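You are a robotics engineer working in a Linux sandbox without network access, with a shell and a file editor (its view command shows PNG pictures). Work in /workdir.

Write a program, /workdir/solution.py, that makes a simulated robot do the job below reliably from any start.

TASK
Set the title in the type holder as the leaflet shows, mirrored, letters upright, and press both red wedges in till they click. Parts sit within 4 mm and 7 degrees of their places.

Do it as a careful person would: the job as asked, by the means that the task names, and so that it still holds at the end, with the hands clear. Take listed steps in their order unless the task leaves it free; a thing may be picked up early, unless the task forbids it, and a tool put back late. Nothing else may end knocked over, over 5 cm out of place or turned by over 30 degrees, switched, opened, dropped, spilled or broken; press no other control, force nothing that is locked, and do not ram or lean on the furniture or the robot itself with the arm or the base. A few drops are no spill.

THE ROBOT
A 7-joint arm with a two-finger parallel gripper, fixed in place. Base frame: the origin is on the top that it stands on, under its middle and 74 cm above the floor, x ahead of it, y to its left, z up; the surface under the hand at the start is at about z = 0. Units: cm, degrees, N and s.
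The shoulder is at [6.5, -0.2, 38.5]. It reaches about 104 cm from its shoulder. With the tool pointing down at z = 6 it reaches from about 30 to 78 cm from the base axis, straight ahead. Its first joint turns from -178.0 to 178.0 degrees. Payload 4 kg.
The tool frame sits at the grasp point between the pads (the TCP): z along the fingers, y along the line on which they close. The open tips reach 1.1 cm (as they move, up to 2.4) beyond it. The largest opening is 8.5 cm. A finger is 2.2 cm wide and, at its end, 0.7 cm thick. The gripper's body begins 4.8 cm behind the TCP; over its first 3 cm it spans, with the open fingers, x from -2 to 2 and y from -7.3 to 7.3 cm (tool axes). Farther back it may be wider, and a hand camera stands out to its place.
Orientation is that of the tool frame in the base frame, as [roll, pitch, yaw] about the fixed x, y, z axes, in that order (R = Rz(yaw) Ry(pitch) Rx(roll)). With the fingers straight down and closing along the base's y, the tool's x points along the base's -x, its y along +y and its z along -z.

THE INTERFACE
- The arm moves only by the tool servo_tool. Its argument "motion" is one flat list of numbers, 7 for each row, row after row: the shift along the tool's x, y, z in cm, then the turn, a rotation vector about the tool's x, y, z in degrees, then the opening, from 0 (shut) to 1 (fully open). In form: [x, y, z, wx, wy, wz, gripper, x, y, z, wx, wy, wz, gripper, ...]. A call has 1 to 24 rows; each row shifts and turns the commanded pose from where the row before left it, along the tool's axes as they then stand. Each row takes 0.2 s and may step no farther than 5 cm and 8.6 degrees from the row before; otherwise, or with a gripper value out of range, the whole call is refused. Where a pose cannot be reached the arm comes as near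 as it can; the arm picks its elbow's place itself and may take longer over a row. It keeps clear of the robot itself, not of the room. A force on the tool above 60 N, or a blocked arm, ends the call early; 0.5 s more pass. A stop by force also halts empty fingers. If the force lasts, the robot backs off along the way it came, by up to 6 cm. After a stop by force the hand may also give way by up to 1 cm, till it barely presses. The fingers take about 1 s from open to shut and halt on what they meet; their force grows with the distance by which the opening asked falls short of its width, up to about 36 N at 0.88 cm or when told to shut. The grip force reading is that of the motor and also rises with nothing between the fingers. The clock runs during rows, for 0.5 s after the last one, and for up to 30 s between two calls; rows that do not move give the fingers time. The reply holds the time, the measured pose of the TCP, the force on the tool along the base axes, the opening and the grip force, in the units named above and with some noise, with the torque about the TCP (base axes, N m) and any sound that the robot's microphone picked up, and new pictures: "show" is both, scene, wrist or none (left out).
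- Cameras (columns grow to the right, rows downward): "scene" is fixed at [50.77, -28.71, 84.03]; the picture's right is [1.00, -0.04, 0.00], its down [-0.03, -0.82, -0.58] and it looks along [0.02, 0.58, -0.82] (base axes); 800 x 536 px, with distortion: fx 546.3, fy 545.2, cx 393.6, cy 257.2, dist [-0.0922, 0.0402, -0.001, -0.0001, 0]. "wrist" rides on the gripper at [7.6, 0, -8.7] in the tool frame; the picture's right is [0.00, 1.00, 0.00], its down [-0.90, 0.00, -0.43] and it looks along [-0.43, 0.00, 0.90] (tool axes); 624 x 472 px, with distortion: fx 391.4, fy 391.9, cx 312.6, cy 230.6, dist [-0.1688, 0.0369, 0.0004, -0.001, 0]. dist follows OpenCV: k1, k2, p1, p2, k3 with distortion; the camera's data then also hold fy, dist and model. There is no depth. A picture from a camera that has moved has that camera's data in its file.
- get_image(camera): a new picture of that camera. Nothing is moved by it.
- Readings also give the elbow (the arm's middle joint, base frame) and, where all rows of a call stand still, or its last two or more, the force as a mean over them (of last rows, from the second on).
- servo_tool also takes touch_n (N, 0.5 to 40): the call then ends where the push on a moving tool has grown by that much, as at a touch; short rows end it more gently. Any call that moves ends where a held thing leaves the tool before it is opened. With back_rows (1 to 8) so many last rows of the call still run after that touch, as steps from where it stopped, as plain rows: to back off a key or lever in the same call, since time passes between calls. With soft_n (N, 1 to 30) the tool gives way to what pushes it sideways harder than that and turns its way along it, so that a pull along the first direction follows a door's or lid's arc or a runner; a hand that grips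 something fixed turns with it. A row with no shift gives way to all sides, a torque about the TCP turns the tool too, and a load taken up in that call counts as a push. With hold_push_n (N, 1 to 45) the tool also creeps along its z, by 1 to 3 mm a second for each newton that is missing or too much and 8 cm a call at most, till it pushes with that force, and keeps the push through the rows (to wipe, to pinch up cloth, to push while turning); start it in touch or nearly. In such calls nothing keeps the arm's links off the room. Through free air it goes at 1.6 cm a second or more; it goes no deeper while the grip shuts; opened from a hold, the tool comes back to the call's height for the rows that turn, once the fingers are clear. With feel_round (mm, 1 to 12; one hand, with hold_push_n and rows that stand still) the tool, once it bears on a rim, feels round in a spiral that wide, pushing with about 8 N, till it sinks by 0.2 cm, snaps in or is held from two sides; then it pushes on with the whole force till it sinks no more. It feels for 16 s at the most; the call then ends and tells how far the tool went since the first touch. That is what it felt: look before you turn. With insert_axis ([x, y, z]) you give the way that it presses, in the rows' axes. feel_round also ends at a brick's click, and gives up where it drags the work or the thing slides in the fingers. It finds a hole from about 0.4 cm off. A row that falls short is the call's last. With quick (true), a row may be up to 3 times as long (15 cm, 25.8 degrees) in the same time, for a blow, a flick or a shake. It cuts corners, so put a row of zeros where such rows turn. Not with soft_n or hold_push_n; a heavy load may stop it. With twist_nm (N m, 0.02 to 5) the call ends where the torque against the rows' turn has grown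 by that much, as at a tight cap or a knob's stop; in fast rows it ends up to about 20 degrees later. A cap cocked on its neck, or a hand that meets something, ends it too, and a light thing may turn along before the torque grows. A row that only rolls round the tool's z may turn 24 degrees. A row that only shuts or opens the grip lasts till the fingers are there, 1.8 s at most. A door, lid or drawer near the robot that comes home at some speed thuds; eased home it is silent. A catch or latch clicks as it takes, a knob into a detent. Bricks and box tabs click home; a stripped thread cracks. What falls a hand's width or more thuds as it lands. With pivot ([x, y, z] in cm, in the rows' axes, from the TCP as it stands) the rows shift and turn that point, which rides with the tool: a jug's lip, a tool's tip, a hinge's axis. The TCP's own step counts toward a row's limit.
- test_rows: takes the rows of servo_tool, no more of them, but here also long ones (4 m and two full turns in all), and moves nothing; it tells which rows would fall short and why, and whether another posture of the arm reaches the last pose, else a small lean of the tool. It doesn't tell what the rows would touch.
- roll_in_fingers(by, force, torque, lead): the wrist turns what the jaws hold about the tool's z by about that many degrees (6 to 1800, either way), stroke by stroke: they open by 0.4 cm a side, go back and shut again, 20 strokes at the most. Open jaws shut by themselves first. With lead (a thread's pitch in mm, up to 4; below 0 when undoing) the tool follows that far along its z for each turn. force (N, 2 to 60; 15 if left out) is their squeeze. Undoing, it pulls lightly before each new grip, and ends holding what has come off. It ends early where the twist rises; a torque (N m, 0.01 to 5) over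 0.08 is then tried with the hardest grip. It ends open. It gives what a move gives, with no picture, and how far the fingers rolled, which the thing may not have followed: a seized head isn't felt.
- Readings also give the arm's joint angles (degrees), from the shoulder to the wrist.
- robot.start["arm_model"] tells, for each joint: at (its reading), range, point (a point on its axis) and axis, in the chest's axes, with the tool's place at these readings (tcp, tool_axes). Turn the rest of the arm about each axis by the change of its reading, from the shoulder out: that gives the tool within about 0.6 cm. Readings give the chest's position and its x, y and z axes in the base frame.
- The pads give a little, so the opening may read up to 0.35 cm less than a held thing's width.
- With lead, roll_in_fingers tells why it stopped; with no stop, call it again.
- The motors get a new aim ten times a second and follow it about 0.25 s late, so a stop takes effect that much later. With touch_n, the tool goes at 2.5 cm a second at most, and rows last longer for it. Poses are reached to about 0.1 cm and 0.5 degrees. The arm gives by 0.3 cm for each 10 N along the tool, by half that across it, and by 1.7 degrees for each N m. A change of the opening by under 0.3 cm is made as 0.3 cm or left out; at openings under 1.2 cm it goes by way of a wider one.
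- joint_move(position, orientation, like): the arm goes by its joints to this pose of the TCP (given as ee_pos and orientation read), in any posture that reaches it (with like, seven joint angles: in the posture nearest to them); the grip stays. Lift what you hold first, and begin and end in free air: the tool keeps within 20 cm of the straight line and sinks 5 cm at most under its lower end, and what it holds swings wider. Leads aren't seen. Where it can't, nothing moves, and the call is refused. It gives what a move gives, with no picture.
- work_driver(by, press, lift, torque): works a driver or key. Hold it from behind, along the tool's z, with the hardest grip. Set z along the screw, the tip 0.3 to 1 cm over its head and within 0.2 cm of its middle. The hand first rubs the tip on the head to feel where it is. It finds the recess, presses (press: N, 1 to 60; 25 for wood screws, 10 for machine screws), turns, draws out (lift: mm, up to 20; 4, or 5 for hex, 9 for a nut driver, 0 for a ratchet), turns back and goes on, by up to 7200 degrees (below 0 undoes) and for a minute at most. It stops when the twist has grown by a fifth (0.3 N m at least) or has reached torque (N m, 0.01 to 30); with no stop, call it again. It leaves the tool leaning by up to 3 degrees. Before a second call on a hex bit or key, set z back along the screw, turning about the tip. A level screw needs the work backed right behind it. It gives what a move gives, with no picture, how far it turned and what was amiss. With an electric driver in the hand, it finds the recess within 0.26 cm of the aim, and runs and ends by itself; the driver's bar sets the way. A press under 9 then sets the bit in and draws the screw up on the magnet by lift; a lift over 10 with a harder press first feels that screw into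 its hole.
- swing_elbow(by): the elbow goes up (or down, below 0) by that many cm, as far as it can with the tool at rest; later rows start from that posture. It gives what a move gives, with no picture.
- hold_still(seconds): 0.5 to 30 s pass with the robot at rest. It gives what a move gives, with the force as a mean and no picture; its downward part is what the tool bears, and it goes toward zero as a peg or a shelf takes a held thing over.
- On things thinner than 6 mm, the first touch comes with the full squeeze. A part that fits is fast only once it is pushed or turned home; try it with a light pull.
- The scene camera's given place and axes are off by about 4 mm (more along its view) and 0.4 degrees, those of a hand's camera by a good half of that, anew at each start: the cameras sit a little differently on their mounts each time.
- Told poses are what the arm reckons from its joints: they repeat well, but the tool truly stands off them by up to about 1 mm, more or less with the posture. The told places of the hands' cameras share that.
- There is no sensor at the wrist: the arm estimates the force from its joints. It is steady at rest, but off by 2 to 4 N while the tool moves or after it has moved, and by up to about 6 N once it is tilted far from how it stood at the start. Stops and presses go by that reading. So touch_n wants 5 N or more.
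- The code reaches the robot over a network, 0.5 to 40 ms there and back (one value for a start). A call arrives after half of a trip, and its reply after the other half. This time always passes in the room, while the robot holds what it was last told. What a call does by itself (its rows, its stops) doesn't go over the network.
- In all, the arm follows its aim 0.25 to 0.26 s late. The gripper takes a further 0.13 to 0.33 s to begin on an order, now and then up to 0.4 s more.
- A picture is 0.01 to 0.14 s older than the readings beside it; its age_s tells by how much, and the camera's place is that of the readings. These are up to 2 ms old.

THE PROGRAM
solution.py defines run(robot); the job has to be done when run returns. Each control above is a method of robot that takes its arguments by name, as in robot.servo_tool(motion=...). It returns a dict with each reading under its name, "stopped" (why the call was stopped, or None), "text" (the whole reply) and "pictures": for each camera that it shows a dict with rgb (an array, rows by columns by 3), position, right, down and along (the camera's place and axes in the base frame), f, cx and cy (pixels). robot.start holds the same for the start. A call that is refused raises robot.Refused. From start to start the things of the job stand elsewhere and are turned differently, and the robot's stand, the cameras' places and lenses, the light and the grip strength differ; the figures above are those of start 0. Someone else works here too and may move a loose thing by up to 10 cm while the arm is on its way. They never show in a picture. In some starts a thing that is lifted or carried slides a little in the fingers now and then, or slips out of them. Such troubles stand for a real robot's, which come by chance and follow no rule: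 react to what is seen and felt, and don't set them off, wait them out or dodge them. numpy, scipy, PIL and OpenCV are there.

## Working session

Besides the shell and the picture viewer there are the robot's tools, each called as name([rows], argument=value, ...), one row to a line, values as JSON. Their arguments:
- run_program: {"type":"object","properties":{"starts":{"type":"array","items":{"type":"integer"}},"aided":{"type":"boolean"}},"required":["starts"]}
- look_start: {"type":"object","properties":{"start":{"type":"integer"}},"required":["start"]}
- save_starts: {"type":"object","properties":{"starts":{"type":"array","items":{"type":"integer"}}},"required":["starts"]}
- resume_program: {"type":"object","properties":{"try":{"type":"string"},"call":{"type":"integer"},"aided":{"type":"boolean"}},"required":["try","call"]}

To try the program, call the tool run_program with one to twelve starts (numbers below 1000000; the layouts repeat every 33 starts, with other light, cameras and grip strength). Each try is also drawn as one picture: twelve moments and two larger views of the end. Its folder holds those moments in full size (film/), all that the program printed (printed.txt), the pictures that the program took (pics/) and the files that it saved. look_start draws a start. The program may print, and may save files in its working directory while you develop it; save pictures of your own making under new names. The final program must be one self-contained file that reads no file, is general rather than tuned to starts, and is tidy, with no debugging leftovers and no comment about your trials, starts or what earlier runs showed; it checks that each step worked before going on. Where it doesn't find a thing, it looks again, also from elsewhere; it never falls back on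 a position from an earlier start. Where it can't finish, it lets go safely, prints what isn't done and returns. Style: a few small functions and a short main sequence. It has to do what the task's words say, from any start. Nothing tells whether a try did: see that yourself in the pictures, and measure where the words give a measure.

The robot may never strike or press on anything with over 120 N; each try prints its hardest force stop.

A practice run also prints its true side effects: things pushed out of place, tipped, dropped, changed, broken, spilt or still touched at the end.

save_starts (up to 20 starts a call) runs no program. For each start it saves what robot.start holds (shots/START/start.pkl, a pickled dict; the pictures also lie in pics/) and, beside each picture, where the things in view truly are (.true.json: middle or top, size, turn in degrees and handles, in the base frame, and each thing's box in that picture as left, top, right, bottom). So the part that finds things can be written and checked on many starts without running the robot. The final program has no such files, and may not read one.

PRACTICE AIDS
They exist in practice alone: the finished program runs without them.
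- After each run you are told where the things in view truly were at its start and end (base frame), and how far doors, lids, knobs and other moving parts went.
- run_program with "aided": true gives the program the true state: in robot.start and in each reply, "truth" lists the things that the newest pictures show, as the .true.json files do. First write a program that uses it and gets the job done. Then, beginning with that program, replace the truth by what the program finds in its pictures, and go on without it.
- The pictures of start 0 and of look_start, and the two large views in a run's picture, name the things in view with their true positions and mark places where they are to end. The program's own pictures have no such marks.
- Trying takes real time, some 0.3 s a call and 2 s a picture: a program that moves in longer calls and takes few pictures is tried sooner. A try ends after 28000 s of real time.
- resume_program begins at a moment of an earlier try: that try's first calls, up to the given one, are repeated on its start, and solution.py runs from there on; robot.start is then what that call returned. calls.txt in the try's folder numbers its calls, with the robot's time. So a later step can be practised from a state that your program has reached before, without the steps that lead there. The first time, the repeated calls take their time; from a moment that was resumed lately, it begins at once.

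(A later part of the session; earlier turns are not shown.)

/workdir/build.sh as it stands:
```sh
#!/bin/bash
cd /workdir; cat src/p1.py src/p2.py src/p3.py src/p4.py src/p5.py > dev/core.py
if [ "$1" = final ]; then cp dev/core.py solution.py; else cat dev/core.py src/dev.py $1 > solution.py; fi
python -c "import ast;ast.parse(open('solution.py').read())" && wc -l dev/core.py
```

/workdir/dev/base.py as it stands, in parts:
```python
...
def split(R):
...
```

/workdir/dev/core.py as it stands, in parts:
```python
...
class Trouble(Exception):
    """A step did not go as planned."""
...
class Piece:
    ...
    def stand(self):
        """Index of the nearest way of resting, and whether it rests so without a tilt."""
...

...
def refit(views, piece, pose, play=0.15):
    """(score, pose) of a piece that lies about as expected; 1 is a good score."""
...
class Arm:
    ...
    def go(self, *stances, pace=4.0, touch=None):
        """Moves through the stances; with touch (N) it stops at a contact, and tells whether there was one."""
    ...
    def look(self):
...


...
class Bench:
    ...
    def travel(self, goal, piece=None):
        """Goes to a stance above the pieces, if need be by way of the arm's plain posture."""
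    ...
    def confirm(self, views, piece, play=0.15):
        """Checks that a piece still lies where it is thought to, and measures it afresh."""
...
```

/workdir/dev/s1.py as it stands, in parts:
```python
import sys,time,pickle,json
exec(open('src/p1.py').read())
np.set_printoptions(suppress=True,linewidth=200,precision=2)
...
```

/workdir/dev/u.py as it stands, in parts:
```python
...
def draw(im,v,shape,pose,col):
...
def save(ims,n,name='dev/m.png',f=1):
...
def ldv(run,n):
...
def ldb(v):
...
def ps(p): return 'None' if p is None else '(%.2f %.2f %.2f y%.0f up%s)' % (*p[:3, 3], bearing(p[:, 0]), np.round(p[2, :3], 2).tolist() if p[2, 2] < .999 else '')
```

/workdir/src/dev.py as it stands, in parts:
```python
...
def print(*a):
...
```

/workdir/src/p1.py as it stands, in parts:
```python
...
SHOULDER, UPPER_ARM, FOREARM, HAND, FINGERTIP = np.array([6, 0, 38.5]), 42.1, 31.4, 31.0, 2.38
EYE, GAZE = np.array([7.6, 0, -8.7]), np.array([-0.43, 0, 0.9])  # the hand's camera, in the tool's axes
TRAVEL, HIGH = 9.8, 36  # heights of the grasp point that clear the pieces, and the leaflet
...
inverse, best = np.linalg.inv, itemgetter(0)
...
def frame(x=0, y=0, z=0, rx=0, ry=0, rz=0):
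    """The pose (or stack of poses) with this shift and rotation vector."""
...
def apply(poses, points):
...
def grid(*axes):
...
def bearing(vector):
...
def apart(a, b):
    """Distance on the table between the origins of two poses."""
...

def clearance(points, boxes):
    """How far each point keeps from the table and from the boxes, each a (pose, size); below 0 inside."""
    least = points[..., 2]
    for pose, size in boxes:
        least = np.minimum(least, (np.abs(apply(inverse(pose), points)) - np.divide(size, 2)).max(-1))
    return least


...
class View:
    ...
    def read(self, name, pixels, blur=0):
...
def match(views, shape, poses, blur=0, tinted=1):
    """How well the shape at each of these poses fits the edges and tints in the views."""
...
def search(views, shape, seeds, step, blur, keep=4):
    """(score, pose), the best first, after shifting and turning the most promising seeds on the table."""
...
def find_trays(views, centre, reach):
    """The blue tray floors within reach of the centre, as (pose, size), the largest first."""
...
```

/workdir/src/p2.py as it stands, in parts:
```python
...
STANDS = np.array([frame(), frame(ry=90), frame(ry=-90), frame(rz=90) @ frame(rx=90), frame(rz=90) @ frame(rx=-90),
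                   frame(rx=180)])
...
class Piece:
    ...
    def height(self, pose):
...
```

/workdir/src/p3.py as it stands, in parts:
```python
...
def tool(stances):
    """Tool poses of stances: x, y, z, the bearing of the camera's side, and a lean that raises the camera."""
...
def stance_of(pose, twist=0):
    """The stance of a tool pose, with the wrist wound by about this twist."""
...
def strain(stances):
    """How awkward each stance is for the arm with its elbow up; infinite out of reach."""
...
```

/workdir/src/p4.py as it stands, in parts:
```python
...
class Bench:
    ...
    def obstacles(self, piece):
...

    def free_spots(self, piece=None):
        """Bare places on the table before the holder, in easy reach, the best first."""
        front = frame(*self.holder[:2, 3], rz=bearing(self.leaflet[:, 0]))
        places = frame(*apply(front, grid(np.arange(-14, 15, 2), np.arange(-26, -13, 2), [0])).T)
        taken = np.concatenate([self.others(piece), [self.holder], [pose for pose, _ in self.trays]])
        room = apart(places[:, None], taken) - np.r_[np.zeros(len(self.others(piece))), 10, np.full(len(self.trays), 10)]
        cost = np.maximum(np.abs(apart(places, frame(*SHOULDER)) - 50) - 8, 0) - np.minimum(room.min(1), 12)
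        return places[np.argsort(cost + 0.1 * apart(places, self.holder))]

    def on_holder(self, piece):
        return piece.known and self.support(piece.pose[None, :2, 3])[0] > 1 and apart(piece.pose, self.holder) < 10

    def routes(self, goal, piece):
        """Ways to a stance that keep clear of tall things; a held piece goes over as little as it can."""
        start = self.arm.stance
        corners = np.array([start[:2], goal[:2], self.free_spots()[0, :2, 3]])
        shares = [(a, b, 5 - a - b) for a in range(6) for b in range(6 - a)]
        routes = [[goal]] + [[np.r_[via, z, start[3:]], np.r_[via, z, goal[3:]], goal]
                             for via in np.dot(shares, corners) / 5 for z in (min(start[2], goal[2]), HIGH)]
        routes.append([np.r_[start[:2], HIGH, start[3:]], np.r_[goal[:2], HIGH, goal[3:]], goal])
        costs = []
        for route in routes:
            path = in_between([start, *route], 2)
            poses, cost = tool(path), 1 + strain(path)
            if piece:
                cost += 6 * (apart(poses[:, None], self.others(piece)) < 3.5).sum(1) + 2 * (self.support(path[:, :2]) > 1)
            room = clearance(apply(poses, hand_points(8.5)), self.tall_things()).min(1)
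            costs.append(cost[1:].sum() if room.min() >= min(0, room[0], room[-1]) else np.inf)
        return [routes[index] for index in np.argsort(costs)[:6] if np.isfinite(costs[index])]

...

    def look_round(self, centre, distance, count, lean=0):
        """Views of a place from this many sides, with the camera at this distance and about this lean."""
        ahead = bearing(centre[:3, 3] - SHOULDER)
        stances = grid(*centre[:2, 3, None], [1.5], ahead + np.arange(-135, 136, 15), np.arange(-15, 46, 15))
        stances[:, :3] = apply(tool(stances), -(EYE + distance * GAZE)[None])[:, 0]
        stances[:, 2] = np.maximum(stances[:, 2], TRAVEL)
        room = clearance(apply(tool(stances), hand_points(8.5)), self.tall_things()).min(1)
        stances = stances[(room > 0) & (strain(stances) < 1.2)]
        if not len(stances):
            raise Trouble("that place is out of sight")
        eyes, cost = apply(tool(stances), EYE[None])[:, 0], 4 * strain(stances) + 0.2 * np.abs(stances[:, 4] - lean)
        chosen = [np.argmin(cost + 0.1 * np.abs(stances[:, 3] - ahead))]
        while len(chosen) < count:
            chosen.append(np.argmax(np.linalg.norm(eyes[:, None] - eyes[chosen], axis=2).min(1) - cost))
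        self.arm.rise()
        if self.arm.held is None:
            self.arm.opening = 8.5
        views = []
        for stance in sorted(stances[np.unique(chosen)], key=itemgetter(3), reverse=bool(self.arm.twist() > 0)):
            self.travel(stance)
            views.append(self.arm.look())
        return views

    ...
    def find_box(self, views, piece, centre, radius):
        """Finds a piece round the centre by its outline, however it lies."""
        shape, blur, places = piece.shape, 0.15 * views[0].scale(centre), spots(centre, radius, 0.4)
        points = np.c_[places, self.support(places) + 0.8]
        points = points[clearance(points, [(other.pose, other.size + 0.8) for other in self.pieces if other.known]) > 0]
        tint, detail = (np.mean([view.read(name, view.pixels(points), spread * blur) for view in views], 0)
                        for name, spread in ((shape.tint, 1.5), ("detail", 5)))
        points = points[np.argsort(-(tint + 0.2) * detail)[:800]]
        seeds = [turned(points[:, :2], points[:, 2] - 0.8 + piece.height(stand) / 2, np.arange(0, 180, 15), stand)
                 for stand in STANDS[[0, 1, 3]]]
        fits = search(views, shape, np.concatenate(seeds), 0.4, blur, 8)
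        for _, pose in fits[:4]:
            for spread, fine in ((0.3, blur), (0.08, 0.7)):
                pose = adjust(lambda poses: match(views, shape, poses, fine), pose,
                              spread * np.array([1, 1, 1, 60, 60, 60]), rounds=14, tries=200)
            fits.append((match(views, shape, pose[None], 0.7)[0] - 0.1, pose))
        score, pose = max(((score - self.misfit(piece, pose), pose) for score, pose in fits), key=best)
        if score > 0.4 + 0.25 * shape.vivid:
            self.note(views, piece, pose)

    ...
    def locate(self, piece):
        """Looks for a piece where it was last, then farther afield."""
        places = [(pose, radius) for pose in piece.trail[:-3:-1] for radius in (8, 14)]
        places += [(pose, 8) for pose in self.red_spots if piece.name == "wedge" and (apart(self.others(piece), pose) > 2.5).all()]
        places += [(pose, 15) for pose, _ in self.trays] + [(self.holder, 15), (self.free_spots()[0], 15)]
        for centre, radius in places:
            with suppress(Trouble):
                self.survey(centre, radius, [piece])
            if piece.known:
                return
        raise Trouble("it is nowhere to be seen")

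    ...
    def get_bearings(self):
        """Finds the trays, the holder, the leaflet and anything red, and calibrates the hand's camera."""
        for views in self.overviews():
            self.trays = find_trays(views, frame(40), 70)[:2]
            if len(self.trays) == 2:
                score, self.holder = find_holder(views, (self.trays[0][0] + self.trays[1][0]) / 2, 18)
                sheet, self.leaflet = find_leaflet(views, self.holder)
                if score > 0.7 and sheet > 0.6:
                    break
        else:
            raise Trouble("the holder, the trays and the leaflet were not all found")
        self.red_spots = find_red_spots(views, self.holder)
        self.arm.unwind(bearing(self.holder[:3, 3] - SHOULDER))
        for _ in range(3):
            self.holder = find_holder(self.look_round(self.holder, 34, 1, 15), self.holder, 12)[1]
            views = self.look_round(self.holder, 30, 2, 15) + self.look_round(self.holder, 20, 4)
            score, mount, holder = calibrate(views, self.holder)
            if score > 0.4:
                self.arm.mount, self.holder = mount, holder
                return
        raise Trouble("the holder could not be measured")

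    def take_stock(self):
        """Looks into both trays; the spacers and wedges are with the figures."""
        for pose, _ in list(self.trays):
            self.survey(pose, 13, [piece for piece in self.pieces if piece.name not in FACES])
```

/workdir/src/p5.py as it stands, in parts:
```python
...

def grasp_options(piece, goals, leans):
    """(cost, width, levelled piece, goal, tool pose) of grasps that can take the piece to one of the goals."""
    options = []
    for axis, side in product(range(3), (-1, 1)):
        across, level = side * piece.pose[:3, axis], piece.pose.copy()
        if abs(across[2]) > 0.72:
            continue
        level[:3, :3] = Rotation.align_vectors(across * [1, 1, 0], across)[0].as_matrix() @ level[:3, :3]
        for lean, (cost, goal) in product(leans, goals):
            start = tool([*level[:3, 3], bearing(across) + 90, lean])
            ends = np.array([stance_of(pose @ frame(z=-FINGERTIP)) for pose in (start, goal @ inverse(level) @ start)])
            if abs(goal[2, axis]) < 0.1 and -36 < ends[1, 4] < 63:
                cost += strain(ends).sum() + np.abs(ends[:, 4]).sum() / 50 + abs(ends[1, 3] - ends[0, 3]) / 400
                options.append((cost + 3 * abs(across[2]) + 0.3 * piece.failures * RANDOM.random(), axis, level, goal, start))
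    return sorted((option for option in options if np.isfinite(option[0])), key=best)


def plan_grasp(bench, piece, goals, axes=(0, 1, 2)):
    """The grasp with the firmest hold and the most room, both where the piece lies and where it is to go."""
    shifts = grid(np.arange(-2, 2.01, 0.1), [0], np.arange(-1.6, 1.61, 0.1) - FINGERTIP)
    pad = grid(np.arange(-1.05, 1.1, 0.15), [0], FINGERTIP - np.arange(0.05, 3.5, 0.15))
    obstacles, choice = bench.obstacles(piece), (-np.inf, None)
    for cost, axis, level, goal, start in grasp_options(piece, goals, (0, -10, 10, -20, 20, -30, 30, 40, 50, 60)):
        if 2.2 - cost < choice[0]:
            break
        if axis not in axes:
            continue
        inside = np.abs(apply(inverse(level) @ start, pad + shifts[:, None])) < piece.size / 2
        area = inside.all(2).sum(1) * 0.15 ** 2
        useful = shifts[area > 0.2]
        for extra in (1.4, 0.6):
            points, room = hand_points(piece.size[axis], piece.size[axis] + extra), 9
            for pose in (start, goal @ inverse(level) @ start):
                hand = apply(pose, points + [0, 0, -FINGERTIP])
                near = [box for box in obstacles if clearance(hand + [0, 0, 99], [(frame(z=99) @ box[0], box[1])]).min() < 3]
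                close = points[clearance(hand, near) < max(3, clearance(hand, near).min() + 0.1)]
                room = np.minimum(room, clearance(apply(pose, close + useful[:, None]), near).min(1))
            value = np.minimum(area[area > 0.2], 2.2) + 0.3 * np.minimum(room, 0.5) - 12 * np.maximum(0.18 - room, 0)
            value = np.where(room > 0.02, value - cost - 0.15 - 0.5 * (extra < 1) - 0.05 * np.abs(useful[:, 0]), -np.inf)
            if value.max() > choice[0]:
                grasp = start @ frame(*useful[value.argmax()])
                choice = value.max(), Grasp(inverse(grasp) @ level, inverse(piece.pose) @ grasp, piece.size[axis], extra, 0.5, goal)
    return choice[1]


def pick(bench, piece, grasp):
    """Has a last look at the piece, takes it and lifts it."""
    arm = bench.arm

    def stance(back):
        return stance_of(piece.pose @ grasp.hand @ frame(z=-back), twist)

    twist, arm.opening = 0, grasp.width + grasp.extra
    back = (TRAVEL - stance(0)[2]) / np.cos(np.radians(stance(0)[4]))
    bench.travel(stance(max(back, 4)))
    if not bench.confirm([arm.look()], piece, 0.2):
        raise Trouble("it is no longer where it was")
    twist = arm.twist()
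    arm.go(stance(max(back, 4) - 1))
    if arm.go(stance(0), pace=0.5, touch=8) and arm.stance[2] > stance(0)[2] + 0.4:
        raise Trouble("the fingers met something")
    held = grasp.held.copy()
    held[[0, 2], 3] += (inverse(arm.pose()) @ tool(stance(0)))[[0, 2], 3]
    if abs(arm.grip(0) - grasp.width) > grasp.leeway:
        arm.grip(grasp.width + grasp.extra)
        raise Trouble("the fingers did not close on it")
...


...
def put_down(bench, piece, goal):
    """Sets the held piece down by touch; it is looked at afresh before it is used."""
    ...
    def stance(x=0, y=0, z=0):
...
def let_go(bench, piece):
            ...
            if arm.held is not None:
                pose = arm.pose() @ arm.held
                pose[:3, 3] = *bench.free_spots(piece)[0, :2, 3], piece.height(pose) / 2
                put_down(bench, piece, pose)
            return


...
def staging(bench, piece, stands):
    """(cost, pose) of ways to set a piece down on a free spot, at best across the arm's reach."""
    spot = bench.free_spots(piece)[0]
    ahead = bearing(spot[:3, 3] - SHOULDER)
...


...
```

View /workdir/dev/m.png

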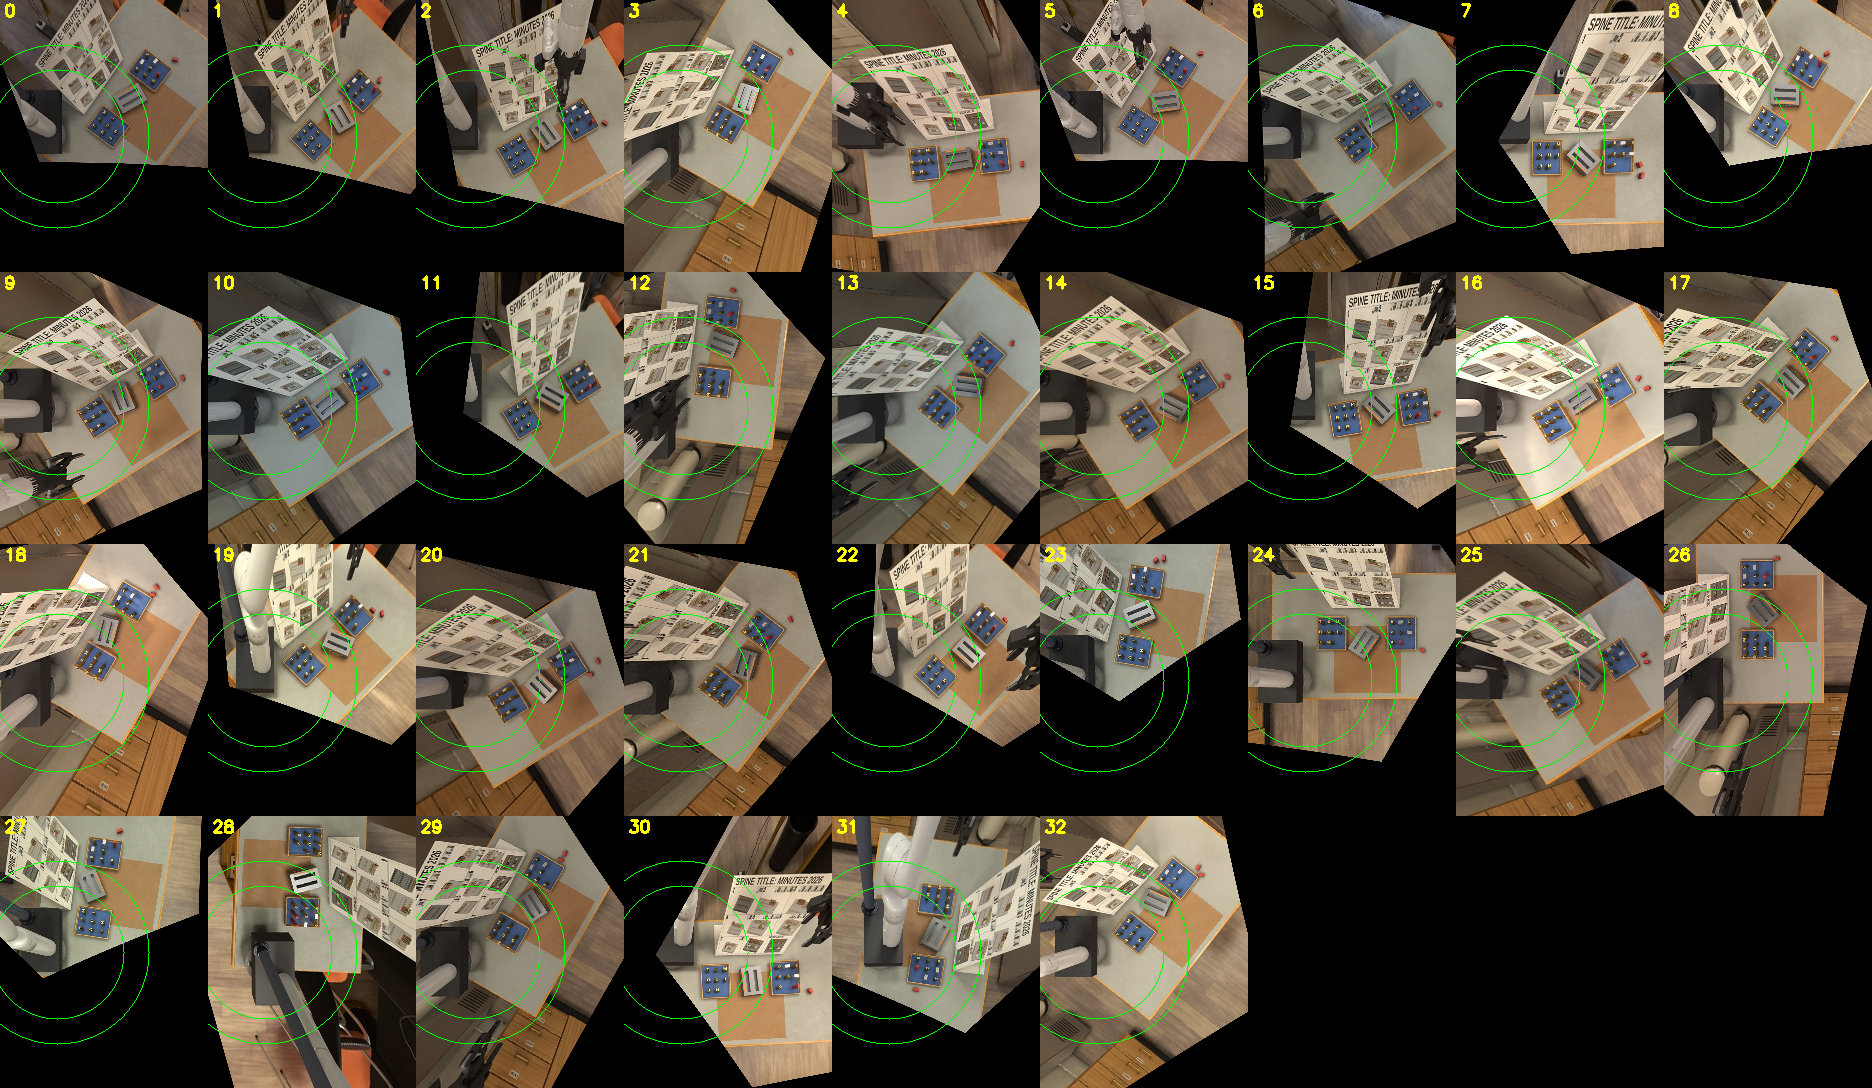

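```bash
cd /workdir && python dev/lg.py 016_start5 100 2000 | grep -v "survey\|unwind" | cut -c1-150 | head -90
```

```text
101 v13 note wedge (60.12 39.17 2.20 y62 up) headed=True fit 1.42 TRUE d[-0.12 0.03 -0. ] y57 t0 
101 v13 note spacer (57.72 46.94 1.75 y51 up) headed=True fit 0.78 TRUE d[-0.12 -0.04 0.05] y51 t0 
101 v13 note spacer (49.67 45.93 1.75 y60 up) headed=True fit 0.73 TRUE d[-0.17 -0.03 0.05] y60 t0 
101 v13 plan_grasp M w1.8+1.4 held[0.4 0. 2.68] [ 30. 15. 4. 59. -30.] -> [ 42. 17. 5. 188. -30.] 
133 v14 INJECTED M 0 [ 32.5 15.5 10.1 87.8 -30. ]
134 v14 send RAISED it slipped out of the fingers
134 v14 PRINT M: it slipped out of the fingers
145 v17 plan_grasp M w1.8+1.4 held[0.4 0. 2.68] [ 30. 15. 4. 65. -30.] -> [ 42. 17. 5. 188. -30.] 
164 v18 PRINT M: there is no way to that place
176 v18 put_down M (59.92 1.32 1.83 y25 up[0.5, 0.01, 0.87]) 21s
191 v21 note M (60.94 1.79 1.40 y25 up) headed=True fit 1.06 TRUE d[-0.14 0.01 -0. ] y25 t0 
302 v31 INJECTED U 21 [ 51.1 14.4 9.8 -13.3 0.1]
303 v31 send RAISED it slipped out of the fingers
303 v31 PRINT U: it slipped out of the fingers
317 v34 note U (46.56 8.18 1.55 y10 up[0.81, -0.01, -0.59]) headed=True fit 1.37 TRUE d[-0.06 0.02 -0.05] y100 t125 
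317 v34 plan_grasp U None 
345 v35 put_down U (59.88 1.36 0.92 y-11 up[1.0, -0.01, 0.0]) 23s
358 v38 note U (59.94 1.52 0.90 y-179 up[0.0, 1.0, 0.0]) headed=True fit 1.49 TRUE d[-0.14 0.08 0. ] y-179 t90 
358 v38 plan_grasp U w1.7+1.4 held[-0.5 0. 2.58] [ 60. 3. 3. 91. -30.] -> [60. -1. 3. 91. 60.] 
391 v39 put_down U (59.88 1.22 1.54 y-178 up) 20s
404 v42 note U (59.86 1.26 1.40 y-178 up) headed=True fit 1.12 TRUE d[-0.06 0.04 -0. ] y-178 t0 
427 v44 go touch 0.38 above F[2.2, -1.5, -0.6] 4s
432 v45 plan_grasp T w1.8+1.4 held[-1. -0. 2.18] [ 24. 6. 4. -118. 40.] -> [49. 18. 5. 8. 40.] 
450 v46 INJECTED T 1 [ 36. 6.7 9.7 -118. 39.9]
451 v46 send RAISED it slipped out of the fingers
451 v46 PRINT T: it slipped out of the fingers
463 v49 note T (29.85 5.87 1.90 y62 up) headed=True fit 0.81 TRUE d[-0.05 0.03 0. ] y62 t0 
463 v49 plan_grasp T w1.8+1.4 held[-0.9 -0. 2.28] [ 30. 6. 4. -118. 30.] -> [49. 18. 5. 8. 30.] 
497 v51 go touch 0.22 above F[0.4, -1.5, 2.4] 4s
518 v53 INJECTED E 2 [ 45.4 5.4 9.8 -127.1 -0. ]
520 v53 send RAISED it slipped out of the fingers
520 v53 PRINT E: it slipped out of the fingers
532 v56 note E (38.96 4.06 1.40 y52 up[-0.0, -1.0, -0.0]) headed=False fit 1.27 TRUE d[-0.06 0.04 0. ] y52 t90 
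532 v56 plan_grasp E w1.5+1.4 held[0. 0. 2.28] [ 39. 4. 4. -38. -0.] -> [ 60. 1. 3. -89. -0.] 
560 v57 put_down E (59.92 1.28 0.94 y1 up[0.0, -1.0, -0.0]) 19s
573 v60 note E (59.95 1.37 0.90 y1 up[0.0, -1.0, 0.0]) headed=False fit 1.53 TRUE d[-0.05 0.03 0. ] y2 t90 
573 v60 plan_grasp E w1.5+1.4 held[-0.5 -0. 2.58] [ 60. 3. 3. 91. -30.] -> [60. -1. 3. 91. 60.] 
601 v61 put_down E (59.92 1.29 1.38 y1 up) 19s
614 v64 note E (59.90 1.32 1.40 y2 up) headed=True fit 1.09 TRUE d[-0.1 -0.02 -0. ] y2 t0 
628 v65 send RAISED it slipped out of the fingers
628 v65 PRINT E: it slipped out of the fingers
644 v68 note E (57.40 -0.54 0.75 y-99 up[1.0, 0.0, -0.0]) headed=True fit 1.51 TRUE d[-0.1 0.04 -0.05] y65 t90 
644 v68 plan_grasp E w1.8+1.4 held[-1. 0. 2.98] [56. -2. 3. 52. 60.] -> [ 60. 4. 3. 91. -30.] 
669 v69 send RAISED it slipped out of the fingers
669 v69 put_down RAISED it slipped out of the fingers
669 v69 PRINT E: it slipped out of the fingers
677 v71 can_follow NO [[58.0, -1.0, 10.0, -119.0, -15.0]] from [ 62. 1. 10. 1. -15.] J[24.3, 76.1, 64.2, 60.3, 123.3, -88.7, -150.5] 
677 v71 can_follow NO [[59.0, 0.0, 10.0, 1.0, -15.0], [59.0, 0.0, 10.0, -119.0, -15.0], [58.0, -1.0, 10.0, -119.0, -15.0]] from [ 62. 1. 10. 1. -15.] 
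677 v71 can_follow NO [[59.0, -0.0, 10.0, 1.0, -15.0], [59.0, -0.0, 10.0, -119.0, -15.0], [58.0, -1.0, 10.0, -119.0, -15.0]] from [ 62. 1. 10. 1. -15.
677 v71 can_follow NO [[60.0, 1.0, 10.0, 1.0, -15.0], [60.0, 1.0, 10.0, -119.0, -15.0], [58.0, -1.0, 10.0, -119.0, -15.0]] from [ 62. 1. 10. 1. -15.] 
677 v71 can_follow NO [[60.0, 1.0, 10.0, 1.0, -15.0], [60.0, 1.0, 10.0, -119.0, -15.0], [58.0, -1.0, 10.0, -119.0, -15.0]] from [ 62. 1. 10. 1. -15.] 
677 v71 can_follow NO [[61.0, 1.0, 10.0, 1.0, -15.0], [61.0, 1.0, 10.0, -119.0, -15.0], [58.0, -1.0, 10.0, -119.0, -15.0]] from [ 62. 1. 10. 1. -15.] 
697 v72 note E (53.97 1.63 0.90 y70 up[0.0, -1.0, 0.0]) headed=False fit 1.49 TRUE d[-0.07 0.07 -0. ] y69 t90 
697 v72 plan_grasp E w1.5+1.4 held[-0.5 -0. 2.58] [ 52. 2. 3. 160. -30.] -> [60. -1. 3. 91. 60.] 
732 v73 put_down E (59.94 1.27 1.55 y1 up) 22s
741 v75 can_follow NO [[59.0, -1.0, 10.0, -119.0, -15.0]] from [ 63. 1. 10. 1. -15.] J[24.9, 78.7, 70.0, 58.6, 117.7, -92.4, -149.4] 
741 v75 can_follow NO [[59.0, 0.0, 10.0, 1.0, -15.0], [59.0, 0.0, 10.0, -119.0, -15.0], [59.0, -1.0, 10.0, -119.0, -15.0]] from [ 63. 1. 10. 1. -15.] 
741 v75 can_follow NO [[59.0, -0.0, 10.0, 1.0, -15.0], [59.0, -0.0, 10.0, -119.0, -15.0], [59.0, -1.0, 10.0, -119.0, -15.0]] from [ 63. 1. 10. 1. -15.
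741 v75 can_follow NO [[60.0, -0.0, 10.0, 1.0, -15.0], [60.0, -0.0, 10.0, -119.0, -15.0], [59.0, -1.0, 10.0, -119.0, -15.0]] from [ 63. 1. 10. 1. -15.
741 v75 can_follow NO [[62.0, 1.0, 10.0, 1.0, -15.0], [62.0, 1.0, 10.0, -119.0, -15.0], [59.0, -1.0, 10.0, -119.0, -15.0]] from [ 63. 1. 10. 1. -15.] 
741 v75 can_follow NO [[61.0, 1.0, 10.0, 1.0, -15.0], [61.0, 1.0, 10.0, -119.0, -15.0], [59.0, -1.0, 10.0, -119.0, -15.0]] from [ 63. 1. 10. 1. -15.] 
761 v76 note E (59.91 1.46 1.40 y1 up) headed=True fit 1.07 TRUE d[-0.01 0.04 -0. ] y2 t0 
795 v79 plan_grasp S w1.8+1.4 held[-1.1 -0. 2.18] [ 27. 10. 4. -127. 40.] -> [52. 18. 5. 8. 40.] 
824 v80 INJECTED S 20 [ 54.1 14.8 9.9 -42.1 40.1]
825 v80 send RAISED it slipped out of the fingers
825 v80 PRINT S: it slipped out of the fingers
839 v83 note S (58.48 13.16 0.70 y-174 up[-1.0, 0.0, -0.0]) headed=True fit 1.22 TRUE d[-0.08 0.04 -0. ] y171 t90 
839 v83 plan_grasp S w1.8+1.4 held[-0.4 0. 2.78] [ 60. 13. 3. 6. -30.] -> [58. -0. 3. 46. 60.] 
852 v83 PRINT S: there is no way to that place
867 v86 note S (58.45 13.16 0.70 y-173 up[-1.0, 0.0, -0.0]) headed=True fit 1.44 TRUE d[-0.05 0.04 -0. ] y171 t90 
867 v86 plan_grasp S w1.8+1.4 held[-0.4 0. 2.78] [ 60. 13. 3. 7. -30.] -> [58. -0. 3. 46. 60.] 
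879 v86 PRINT S: there is no way to that place
895 v89 note S (58.45 13.16 0.70 y-173 up[-1.0, 0.0, -0.0]) headed=True fit 1.45 TRUE d[-0.05 0.04 -0. ] y171 t90 
895 v89 plan_grasp S w1.8+1.4 held[-0.4 0. 2.78] [ 60. 13. 3. 7. -30.] -> [58. 1. 3. 1. 60.] 
907 v89 PRINT S: there is no way to that place
922 v92 note S (58.45 13.18 0.70 y6 up[-1.0, 0.0, 0.0]) headed=True fit 1.45 TRUE d[-0.05 0.02 -0. ] y171 t90 
922 v92 plan_grasp S w1.8+1.4 held[-0.4 -0. 2.78] [ 60. 13. 3. 6. -30.] -> [58. -0. 3. 46. 60.] 
933 v92 PRINT S: there is no way to that place
949 v95 note S (58.46 13.15 0.70 y6 up[-1.0, 0.0, 0.0]) headed=True fit 1.47 TRUE d[-0.06 0.05 -0. ] y171 t90 
949 v95 plan_grasp S w1.8+1.4 held[-0.4 0. 2.78] [ 60. 13. 3. 6. -30.] -> [58. 1. 3. 1. 60.] 
960 v95 PRINT S: there is no way to that place
974 v98 note S (58.46 13.17 0.70 y6 up[-1.0, -0.0, 0.0]) headed=True fit 1.46 TRUE d[-0.06 0.03 0. ] y171 t90 
974 v98 plan_grasp S w1.8+1.4 held[-0.4 -0. 2.78] [ 60. 13. 3. 6. -30.] -> [58. -0. 3. 46. 60.] 
986 v98 PRINT S: there is no way to that place
1002 v101 note S (58.45 13.15 0.70 y7 up[-1.0, 0.0, 0.0]) headed=True fit 1.45 TRUE d[-0.05 0.05 -0. ] y171 t90 
1002 v101 plan_grasp S w1.8+1.4 held[-0.6 0. 2.78] [ 60. 13. 3. 7. -30.] -> [ 58. 3. 3. -44. 60.] 
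1013 v101 PRINT S: there is no way to that place
1017 v101 Traceback (most recent call last):
1017 v101 END real 1712s
```

```bash
cd /workdir && cat > dev/an.py <<'E'
import sys,re,glob
for f in sorted(glob.glob(f'runs/{sys.argv[1]}*/log.txt')):
    print('==',f.split('/')[1]); last=None; inj=False; n=0
    for l in open(f):
        m=re.match(r'\[ *(\d+) v(\d+)\] (.*)',l)
        if not m:
            if 'Error' in l: print('   ',l.strip()[:150])
            continue
        t,v,s=int(m[1]),int(m[2]),re.sub(r' +',' ',m[3]); w=s.split(); show=False
        d=re.search(r'TRUE d\[([^\]]*)\]',s)
        if w[0]=='note' and d and max(abs(float(x)) for x in d[1].split())>0.2: show=True
        if w[0]=='refit' and d and float(w[3])>.7 and max(abs(float(x)) for x in d[1].split())>0.25: show=True
        if w[0]=='refit' and float(w[3])<.75: show=True
        if w[0]=='INJECTED': inj=True; n+=1
        if w[0]=='PRINT':
            show=not inj; inj=False
        if w[0] in('END','SLID') or (w[0]=='holder'and (float(w[1])<.42 or max(abs(float(x)) for x in re.search(r'\[(.*)\]',s)[1].split())>.15)): show=True
        if w[0]=='insert' and 'off' in s and ('known=False' in s or max(abs(float(x)) for x in re.search(r'off\[([^\]]*)\]',s)[1].split())>.15): show=True
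        if w[0]=='go' and w[1]=='touch' and float(w[2])>.6: show=True
        if show and s[:28]!=last: print(' ',t,'v%d'%v,s[:130],'inj%d'%n if w[0]=='END' and n else '')
        if show: last=s[:28]
E
python dev/an.py 016
```

```text
== 016_start16
  679 v68 insert T known=True off[-0.17 -0. -0. ] J[ 1 49 -6 96 7 35 24] 35s 
  1062 v110 go touch 0.64 above F[0.8, 1.5, -0.7] 6s 
  1400 v141 END real 2440s inj8
== 016_start20
  171 v20 refit confirm N 0.03 d[-0.03 0.72] 8.5 TRUE d[6.08 2.16 0. ] y33 t0  
  171 v20 PRINT N: it is no longer where it was 
  682 v78 go touch 1.23 above F[-0.9, -0.1, 1.8] 3s 
  684 v78 go touch 1.32 above F[-2.3, -1.6, 0.9]  
  686 v78 go touch 1.22 above F[-2.4, -0.4, 1.9]  
  717 v82 go touch 0.63 above F[-1.3, -0.4, 2.4] 7s 
  963 v109 note spacer (60.61 -3.73 0.90 y50 up[0.0, -1.0, 0.0]) headed=True fit 0.47 TRUE d[-0.11 0.23 -0. ] y-40 t90  
  986 v110 refit confirm spacer 0.78 d[0.42 0. ] -0.0 TRUE d[-0.35 -0.11 -0. ] y-40 t90  
  1031 v113 PRINT spacer: there is no way to that place 
  1190 v131 END real 2052s inj7
== 016_start28
  27 v4 PRINT Not done, as the holder, the trays and the leaflet were not all found: M I N U T E S wedge; spacer 2 0 2 6 spacer wedge 
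  28 v4 END real 46s 
== 016_start3
  394 v40 insert T known=True off[-0.44 -0.03 0. ] J[ 50 74 65 121 66 -92 -36] 46s 
  636 v68 go touch 0.63 above F[0.2, -0.2, 1.0] 5s 
  1115 v115 PRINT wedge: the fingers did not close on it 
  1267 v132 go touch 0.62 above F[1.9, 1.0, 2.0] 7s 
  1274 v132 END real 2274s inj7
== 016_start31
  1404 v122 END real 2346s inj1
== 016_start4
  263 v30 go touch 1.14 above F[0.3, 0.9, 2.5] 4s 
  263 v30 PRINT T: the fingers met something 
  296 v35 go touch 0.89 above F[-0.4, 1.0, 1.8]  
  357 v42 go touch 0.92 above F[0.2, -1.1, 2.3] 3s 
  396 v47 refit confirm N 0.71 d[-0.01 -0.01] 0.0 TRUE d[ 0.04 0.12 -0. ] y10 t0  
  476 v53 go touch 1.04 above F[1.0, 0.1, 1.7] 3s 
  547 v63 go touch 0.63 above F[-1.8, 0.3, 2.4] 5s 
  957 v107 go touch 0.62 above F[0.0, -0.6, 3.8] 7s 
  964 v107 END real 1757s inj7
== 016_start5
  164 v18 PRINT M: there is no way to that place 
  628 v65 PRINT E: it slipped out of the fingers 
  654 v69 refit confirm E 1.46 d[ 0. -0.09] -0.0 TRUE d[-0.33 -0.1 -0.05] y65 t90  
  669 v69 PRINT E: it slipped out of the fingers 
  852 v83 PRINT S: there is no way to that place 
  1017 v101 END real 1712s inj5
== 016_start7
  332 v34 PRINT U: there is no way to that place 
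  507 v62 PRINT Not done, as the U could not be set: M I N U T E S wedge; spacer 2 0 2 6 spacer wedge 
  508 v62 END real 954s inj3
```

```bash
cd /workdir && awk -F'[][ ]+' '{t=$2+0} (t>=238&&t<=300)||(t>=340&&t<=362)||(t>=455&&t<=480)' runs/016_start4/log.txt | sed 's/  */ /g' | cut -c1-170; echo; awk -F'[][ ]+' '{t=$2+0} (t>=655&&t<=700)' runs/016_start20/log.txt | sed 's/  */ /g' | cut -c1-170;  echo; awk -F'[][ ]+' '{t=$2+0} (t>=350&&t<=430)||(t>1080&&t<1130)' runs/016_start3/log.txt | sed 's/  */ /g' | cut -c1-170
```

```text
[ 242 v27] pick U w1.81 J[-37 40 -8 129 31 22 9] 19s
[ 256 v29] refit confirm U 0.99 d[ 0. -0.02] 0.9 TRUE d[-0.06 0.07 -0. ] y10 t0 
[ 256 v29] insert U known=True off[ 0. -0.02 -0. ] J[-23 52 -15 92 21 49 7] 27s
[ 256 v29] plan_grasp T w1.8+1.4 held[0.8 0. 2.28] [ 23. -12. 4. 11. -20.] -> [ 49. -13. 5. 10. -20.] 
[ 260 v30] refit confirm T 1.04 d[-0.02 -0.05] 0.2 TRUE d[-0.1 0.08 0. ] y11 t0 
[ 263 v30] go touch 1.14 above F[0.3, 0.9, 2.5] 4s
[ 263 v30] pick RAISED the fingers met something
[ 263 v30] PRINT T: the fingers met something
[ 271 v33] note T (22.72 -15.05 1.90 y14 up) headed=True fit 0.81 TRUE d[-0.02 0.05 0. ] y14 t0 
[ 271 v33] survey [ 23.31 -12.03] r8 lost: ['wedge'] 12s
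[ 271 v33] plan_grasp T w1.8+1.4 held[ 2. -0. 1.68] [ 22. -15. 4. 14. -30.] -> [ 48. -14. 5. 10. -30.] 4s
[ 280 v34] refit confirm T 0.95 d[ 0.01 -0.02] 0.2 TRUE d[-0.04 0.06 0. ] y14 t0 
[ 288 v34] pick T w1.76 J[-25 46 -6 129 36 36 0] 23s
[ 296 v35] go touch 0.89 above F[-0.4, 1.0, 1.8] 
[ 342 v41] refit confirm E 1.04 d[ 0.03 -0.04] 0.0 TRUE d[-0.02 0.07 -0. ] y1 t0 
[ 349 v41] pick E w1.81 J[-46 39 -12 128 32 15 7] 25s
[ 357 v42] go touch 0.92 above F[0.2, -1.1, 2.3] 3s
[ 455 v51] note S (44.38 -37.37 1.40 y-136 up) headed=True fit 1.04 TRUE d[ 0.02 0.07 -0. ] y-135 t0 
[ 455 v51] survey [ 44.39 -37.32] r8 lost: ['wedge'] 35s
[ 455 v51] plan_grasp S w1.8+1.4 held[0.6 0. 2.18] [ 45. -37. 4. -136. 0.] -> [ 45. -14. 5. 10. -0.] 
[ 458 v52] refit confirm S 1.03 d[ 0.01 -0.03] 0.1 TRUE d[ 0.06 0.06 -0. ] y-135 t0 
[ 466 v52] pick S w1.81 J[-30 53 23 88 -26 44 -72] 20s
[ 476 v53] go touch 1.04 above F[1.0, 0.1, 1.7] 3s

[ 657 v76] note wedge (53.69 -26.20 1.70 y64 up) headed=True fit 1.43 TRUE d[ 0.01 0. -0. ] y-118 t0 
[ 657 v76] survey [ 53.65 -26.17] r8 lost: [] 18s
[ 657 v76] plan_grasp wedge w1.8+1.4 held[ 0.8 -0. 2.08] [ 53. -27. 4. 64. 0.] -> [ 47. 2. 5. -44. -0.] 
[ 667 v77] refit confirm wedge 1.73 d[-0.01 0.04] -3.5 TRUE d[ 0.04 -0.01 0. ] y-118 t0 
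[ 675 v77] pick wedge w1.80 J[-39 54 -16 86 18 43 76] 21s
[ 682 v78] go touch 1.23 above F[-0.9, -0.1, 1.8] 3s
[ 684 v78] go touch 1.32 above F[-2.3, -1.6, 0.9] 
[ 686 v78] go touch 1.22 above F[-2.4, -0.4, 1.9] 
[ 695 v79] refit confirm wedge 1.70 d[-0.1 0.01] 0.1 TRUE d[ 0.05 -0.03 0.1 ] y136 t0 
[ 695 v79] insert wedge known=True off[-0.1 0.01 0. ] J[ 13 43 14 114 -22 26 -27] 40s

[ 358 v37] refit confirm U 1.00 d[-0.08 -0.04] 0.4 TRUE d[-0.02 0.02 -0. ] y-109 t0 
[ 358 v37] insert U known=True off[-0.08 -0.04 -0. ] J[ 19 46 -8 105 -3 22 -130] 44s
[ 358 v37] plan_grasp T w1.8+1.4 held[-1. -0. 2.18] [ 25. 8. 4. -115. 40.] -> [50. 25. 5. 72. 40.] 
[ 363 v38] refit confirm T 1.05 d[0.09 0.02] 0.0 TRUE d[-0.07 -0.1 -0. ] y65 t0 
[ 371 v38] pick T w1.80 J[ 59 54 22 120 -2 46 -153] 22s
[ 383 v39] holder 0.66 [0.08 0.04] 0.14
[ 394 v40] refit confirm T 1.02 d[-0.44 -0.03] 0.2 TRUE d[ 0.03 0.06 -0. ] y-109 t0 
[ 394 v40] insert T known=True off[-0.44 -0.03 0. ] J[ 50 74 65 121 66 -92 -36] 46s
[ 394 v40] plan_grasp T w1.8+1.4 held[-0.6 0. 2.18] [50. 26. 5. 72. 0.] -> [50. 26. 5. 72. 0.] 
[ 398 v41] refit confirm T 1.06 d[-0.04 0.01] -0.6 TRUE d[ 0.01 0.02 -0. ] y-109 t0 
[ 405 v41] pick T w1.80 J[ 69 77 80 94 102 -80 -86] 16s
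[ 417 v43] refit confirm T 1.03 d[0.01 0.02] -0.4 TRUE d[ 0.03 0.05 -0. ] y-109 t0 
[ 417 v43] insert T known=True off[ 0.01 0.02 -0. ] J[ 69 77 80 95 103 -79 -85] 23s
[ 427 v45] can_follow NO [[54.0, 32.0, 22.0, -92.0, -15.0]] from [56. 47. 26. 44. 15.] J[72.6, 68.5, 86.9, 64.3, 102.0, -84.3, -144.2] 
[ 427 v45] can_follow NO [[55.0, 38.0, 22.0, 44.0, 15.0], [55.0, 38.0, 22.0, -92.0, -15.0], [54.0, 32.0, 22.0, -92.0, -15.0]] from [56. 47. 26. 44. 15.] J[72.6, 68.5, 86.
[ 427 v45] can_follow NO [[54.0, 32.0, 22.0, 44.0, 15.0], [54.0, 32.0, 22.0, -92.0, -15.0], [54.0, 32.0, 22.0, -92.0, -15.0]] from [56. 47. 26. 44. 15.] J[72.6, 68.5, 86.
[ 427 v45] can_follow NO [[56.0, 36.0, 22.0, 44.0, 15.0], [56.0, 36.0, 22.0, -92.0, -15.0], [54.0, 32.0, 22.0, -92.0, -15.0]] from [56. 47. 26. 44. 15.] J[72.6, 68.5, 86.
[ 427 v45] can_follow NO [[55.0, 35.0, 22.0, 44.0, 15.0], [55.0, 35.0, 22.0, -92.0, -15.0], [54.0, 32.0, 22.0, -92.0, -15.0]] from [56. 47. 26. 44. 15.] J[72.6, 68.5, 86.
[ 427 v45] can_follow NO [[57.0, 39.0, 22.0, 44.0, 15.0], [57.0, 39.0, 22.0, -92.0, -15.0], [54.0, 32.0, 22.0, -92.0, -15.0]] from [56. 47. 26. 44. 15.] J[72.6, 68.5, 86.
[1086 v112] pick spacer w1.80 J[43 67 -2 50 1 53 10] 18s
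[1101 v114] refit confirm spacer 0.98 d[0.05 0.08] 0.7 TRUE d[ 0.01 -0.02 0.05] y72 t0 
[1101 v114] insert spacer known=True off[0.05 0.08 0. ] J[ 25 46 -11 106 7 21 34] 28s
[1101 v114] plan_grasp wedge w3.4+1.4 held[-0.6 -0. 2.08] [72. 52. 3. 15. 40.] -> [60. 7. 3. 8. 40.] 
[1104 v115] refit confirm wedge 1.62 d[0. 0.01] 0.0 TRUE d[ 0.07 0.02 -0. ] y105 t90 
[1115 v115] pick RAISED the fingers did not close on it
[1115 v115] PRINT wedge: the fingers did not close on it
[1125 v118] note wedge (71.38 58.72 0.70 y-45 up[1.0, 0.0, -0.0]) headed=False fit 1.55 TRUE d[ 0.02 -0.02 -0. ] y106 t90 
[1125 v118] survey [73.25 52.44] r8 lost: [] 16s
[1125 v118] plan_grasp wedge w3.4+1.4 held[-0.6 0. 2.08] [71. 58. 3. 16. 40.] -> [60. 7. 3. 8. 40.] 
```

```bash
cd /workdir && cp -r src dev/src_bak16 && python - <<'E'
import re
def sub(f,a,b):
    s=open(f).read(); assert s.count(a)==1,(f,a,s.count(a)); open(f,'w').write(s.replace(a,b))
sub('src/p1.py','''def clearance(points, boxes):
    """How far each point keeps from the table and from the boxes, each a (pose, size); below 0 inside."""
    least = points[..., 2]
    for pose, size in boxes:
        least = np.minimum(least, (np.abs(apply(inverse(pose), points)) - np.divide(size, 2)).max(-1))
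    return least
''','''def distance(points, boxes):
    """How far each point keeps from the boxes, each a (pose, size); below 0 inside."""
    least = np.full(points.shape[:-1], np.inf)
    for pose, size in boxes:
        least = np.minimum(least, (np.abs(apply(inverse(pose), points)) - np.divide(size, 2)).max(-1))
    return least


def clearance(points, boxes):
    """How far each point keeps from the boxes and from the table."""
    return np.minimum(points[..., 2], distance(points, boxes))
''')
s=open('src/p4.py').read()
a=s.index('    def free_spots'); b=s.index('    def on_holder')
s=s[:a]+'''    def free_spot(self, piece=None):
        """A bare place on the table in easy reach, before or beside the row of trays and holder."""
        row = frame(*self.holder[:2, 3], rz=bearing(self.leaflet[:, 0]))
        places = frame(*apply(row, grid(np.arange(-42, 43, 2), np.arange(-26, 1, 2), [0])).T)
        room = distance(places[:, :3, 3], self.obstacles(piece) + [(spot, (3, 3, 3)) for spot in self.red_spots])
        stretch = np.maximum(np.abs(apart(places, frame(*SHOULDER)) - 49) - 5, 0)
        return places[np.argmin(stretch - np.minimum(room, 10) + 0.1 * apart(places, self.holder))]

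'''+s[b:]
s=s.replace('self.free_spots()[0, :2, 3]','self.free_spot(piece)[:2, 3]').replace('self.free_spots()[0]','self.free_spot()')
s=s.replace('poses, cost = tool(path), 1 + strain(path)','poses, cost = tool(path), 1 + np.minimum(strain(path), 20)')
s=s.replace('def look_round(self, centre, distance, count, lean=0):','def look_round(self, centre, away, count, lean=0):').replace('EYE + distance * GAZE','EYE + away * GAZE').replace('with the camera at this distance and about this lean','with the camera this far away and at about this lean')
s=s.replace('find_trays(views, frame(40), 70)','find_trays(views, frame(*SHOULDER), 95)')
s=s.replace('''        fits = search(views, shape, np.concatenate(seeds), 0.4, blur, 8)
''','''        fits = search(views, shape, np.concatenate(seeds), 0.4, blur, 8)
        for _, pose in fits[:2]:  # the same box on its other sides
            floor = pose[2, 3] - piece.height(pose) / 2
            for turn in [*STANDS[[1, 3]], *(STANDS[[0, 1, 3]] @ frame(rz=90))]:
                seed = pose @ turn
                seed[2, 3] = floor + piece.height(seed) / 2
                fits += search(views, shape, seed[None], 0.6, blur, 1)
        fits.sort(key=best, reverse=True)
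''')
s=s.replace('"""Looks into both trays; the spacers and wedges are with the figures."""','"""Looks into both trays for all the pieces."""')
open('src/p4.py','w').write(s)

s=open('src/p5.py').read()
s=s.replace('bench.free_spots(piece)[0]','bench.free_spot(piece)')
open('src/p5.py','w').write(s)
sub('src/p5.py','''            ends = np.array([stance_of(pose @ frame(z=-FINGERTIP)) for pose in (start, goal @ inverse(level) @ start)])
            if abs(goal[2, axis]) < 0.1 and -36 < ends[1, 4] < 63:
                cost += strain(ends).sum() + np.abs(ends[:, 4]).sum() / 50 + abs(ends[1, 3] - ends[0, 3]) / 400
''','''            ends = np.array([stance_of(pose @ frame(z=-FINGERTIP)) for pose in (start, goal @ inverse(level) @ start)])
            if abs(goal[2, axis]) < 0.1 and -36 < ends[1, 4] < 63:
                cost += strain([*ends, *(ends + [0, 0, 6, 0, 0]), approach(ends[0])]).sum() / 2.5
                cost += np.abs(ends[:, 4]).sum() / 50 + abs(ends[1, 3] - ends[0, 3]) / 400
''')
sub('src/p5.py','''def grasp_options(''','''def approach(stance):
    """The stance above the pieces from which the fingers go in to this one."""
    way = tool(stance)[:3, 2]
    return np.r_[stance[:2] - way[:2] * (TRAVEL - stance[2]) / max(-way[2], 0.75), TRAVEL, stance[3:]]


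def grasp_options(''')
E
sed -n 60,82p src/p5.py
```

```text
    def stance(back):
        return stance_of(piece.pose @ grasp.hand @ frame(z=-back), twist)

    twist, arm.opening = 0, grasp.width + grasp.extra
    back = (TRAVEL - stance(0)[2]) / np.cos(np.radians(stance(0)[4]))
    bench.travel(stance(max(back, 4)))
    if not bench.confirm([arm.look()], piece, 0.2):
        raise Trouble("it is no longer where it was")
    twist = arm.twist()
    arm.go(stance(max(back, 4) - 1))
    if arm.go(stance(0), pace=0.5, touch=8) and arm.stance[2] > stance(0)[2] + 0.4:
        raise Trouble("the fingers met something")
    held = grasp.held.copy()
    held[[0, 2], 3] += (inverse(arm.pose()) @ tool(stance(0)))[[0, 2], 3]
    if abs(arm.grip(0) - grasp.width) > grasp.leeway:
        arm.grip(grasp.width + grasp.extra)
        raise Trouble("the fingers did not close on it")
    arm.held = held
    arm.rise()


def release(arm, piece):
```

```bash
cd /workdir && python - <<'E'
def sub(f,a,b):
    s=open(f).read(); assert s.count(a)==1,(f,a,s.count(a)); open(f,'w').write(s.replace(a,b))
sub('src/p5.py','''    return np.r_[stance[:2] - way[:2] * (TRAVEL - stance[2]) / max(-way[2], 0.75), TRAVEL, stance[3:]]
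''','''    return np.r_[stance[:3] - way * max((stance[2] - TRAVEL) / way[2], 4), stance[3:]]
''')
sub('src/p5.py','''    arm = bench.arm

    def stance(back):
        return stance_of(piece.pose @ grasp.hand @ frame(z=-back), twist)

    twist, arm.opening = 0, grasp.width + grasp.extra
    back = (TRAVEL - stance(0)[2]) / np.cos(np.radians(stance(0)[4]))
    bench.travel(stance(max(back, 4)))
    if not bench.confirm([arm.look()], piece, 0.2):
        raise Trouble("it is no longer where it was")
    twist = arm.twist()
    arm.go(stance(max(back, 4) - 1))
    if arm.go(stance(0), pace=0.5, touch=8) and arm.stance[2] > stance(0)[2] + 0.4:
        raise Trouble("the fingers met something")
    held = grasp.held.copy()
    held[[0, 2], 3] += (inverse(arm.pose()) @ tool(stance(0)))[[0, 2], 3]
''','''    arm = bench.arm
    arm.opening = grasp.width + grasp.extra
    bench.travel(approach(stance_of(piece.pose @ grasp.hand)))
    if not bench.confirm([arm.look()], piece, 0.2):
        raise Trouble("it is no longer where it was")
    stance = stance_of(piece.pose @ grasp.hand, arm.twist())
    arm.go(approach(stance))
    if arm.go(stance, pace=0.5, touch=8) and arm.stance[2] > stance[2] + 0.4:
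        raise Trouble("the fingers met something")
    held = grasp.held.copy()
    held[[0, 2], 3] += (inverse(arm.pose()) @ tool(stance))[[0, 2], 3]
''')
sub('src/p5.py','''near = [box for box in obstacles if clearance(hand + [0, 0, 99], [(frame(z=99) @ box[0], box[1])]).min() < 3]''','''near = [box for box in obstacles if distance(hand, [box]).min() < 3]''')
sub('src/p5.py','''                pose = arm.pose() @ arm.held
                pose[:3, 3] = *bench.free_spots(piece)[0, :2, 3], piece.height(pose) / 2
                put_down(bench, piece, pose)
''','''                goals = [goal for _, goal in staging(bench, piece, [piece.stand()[0]])]
                put_down(bench, piece, min(goals, key=lambda goal: abs(stance_of(goal @ inverse(arm.held))[3] - arm.stance[3]) / 200
                                           + strain(stance_of(goal @ inverse(arm.held)))))
''')
E
./build.sh; cat > dev/t6.py <<'E'
exec(open('dev/core.py').read()); exec(open('dev/u.py').read())
ims=[]
for run,n,i in (('016_start5',69,5),('016_start20',110,13)):
    v=ldv(run,n); b=ldb(v); p=b.pieces[i]
    if p.name=='spacer': p=min([q for q in b.pieces if q.name=='spacer'],key=lambda q:apart(q.pose,v.d['tool']))
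    im=v.picture['rgb'].copy(); draw(im,v,p.shape,p.pose,(0,255,0)); s,q=refit([v],p,p.pose,.2); print(ps(p.pose),ps(q),s); draw(im,v,p.shape,q,(255,0,0))
    im[v.free<.5]//=2
    ims.append(im)
save(ims,2)
E
python dev/t6.py
```

```text
1139 dev/core.py
(57.40 -0.54 0.75 y-99 up[1.0, 0.0, -0.0]) (57.63 -0.40 0.75 y-99 up[1.0, 0.0, -0.0]) 1.458625050961515
(60.61 -3.73 0.90 y50 up[0.0, -1.0, 0.0]) (60.85 -3.39 0.90 y49 up[0.0, -1.0, 0.0]) 0.779989665179387
```

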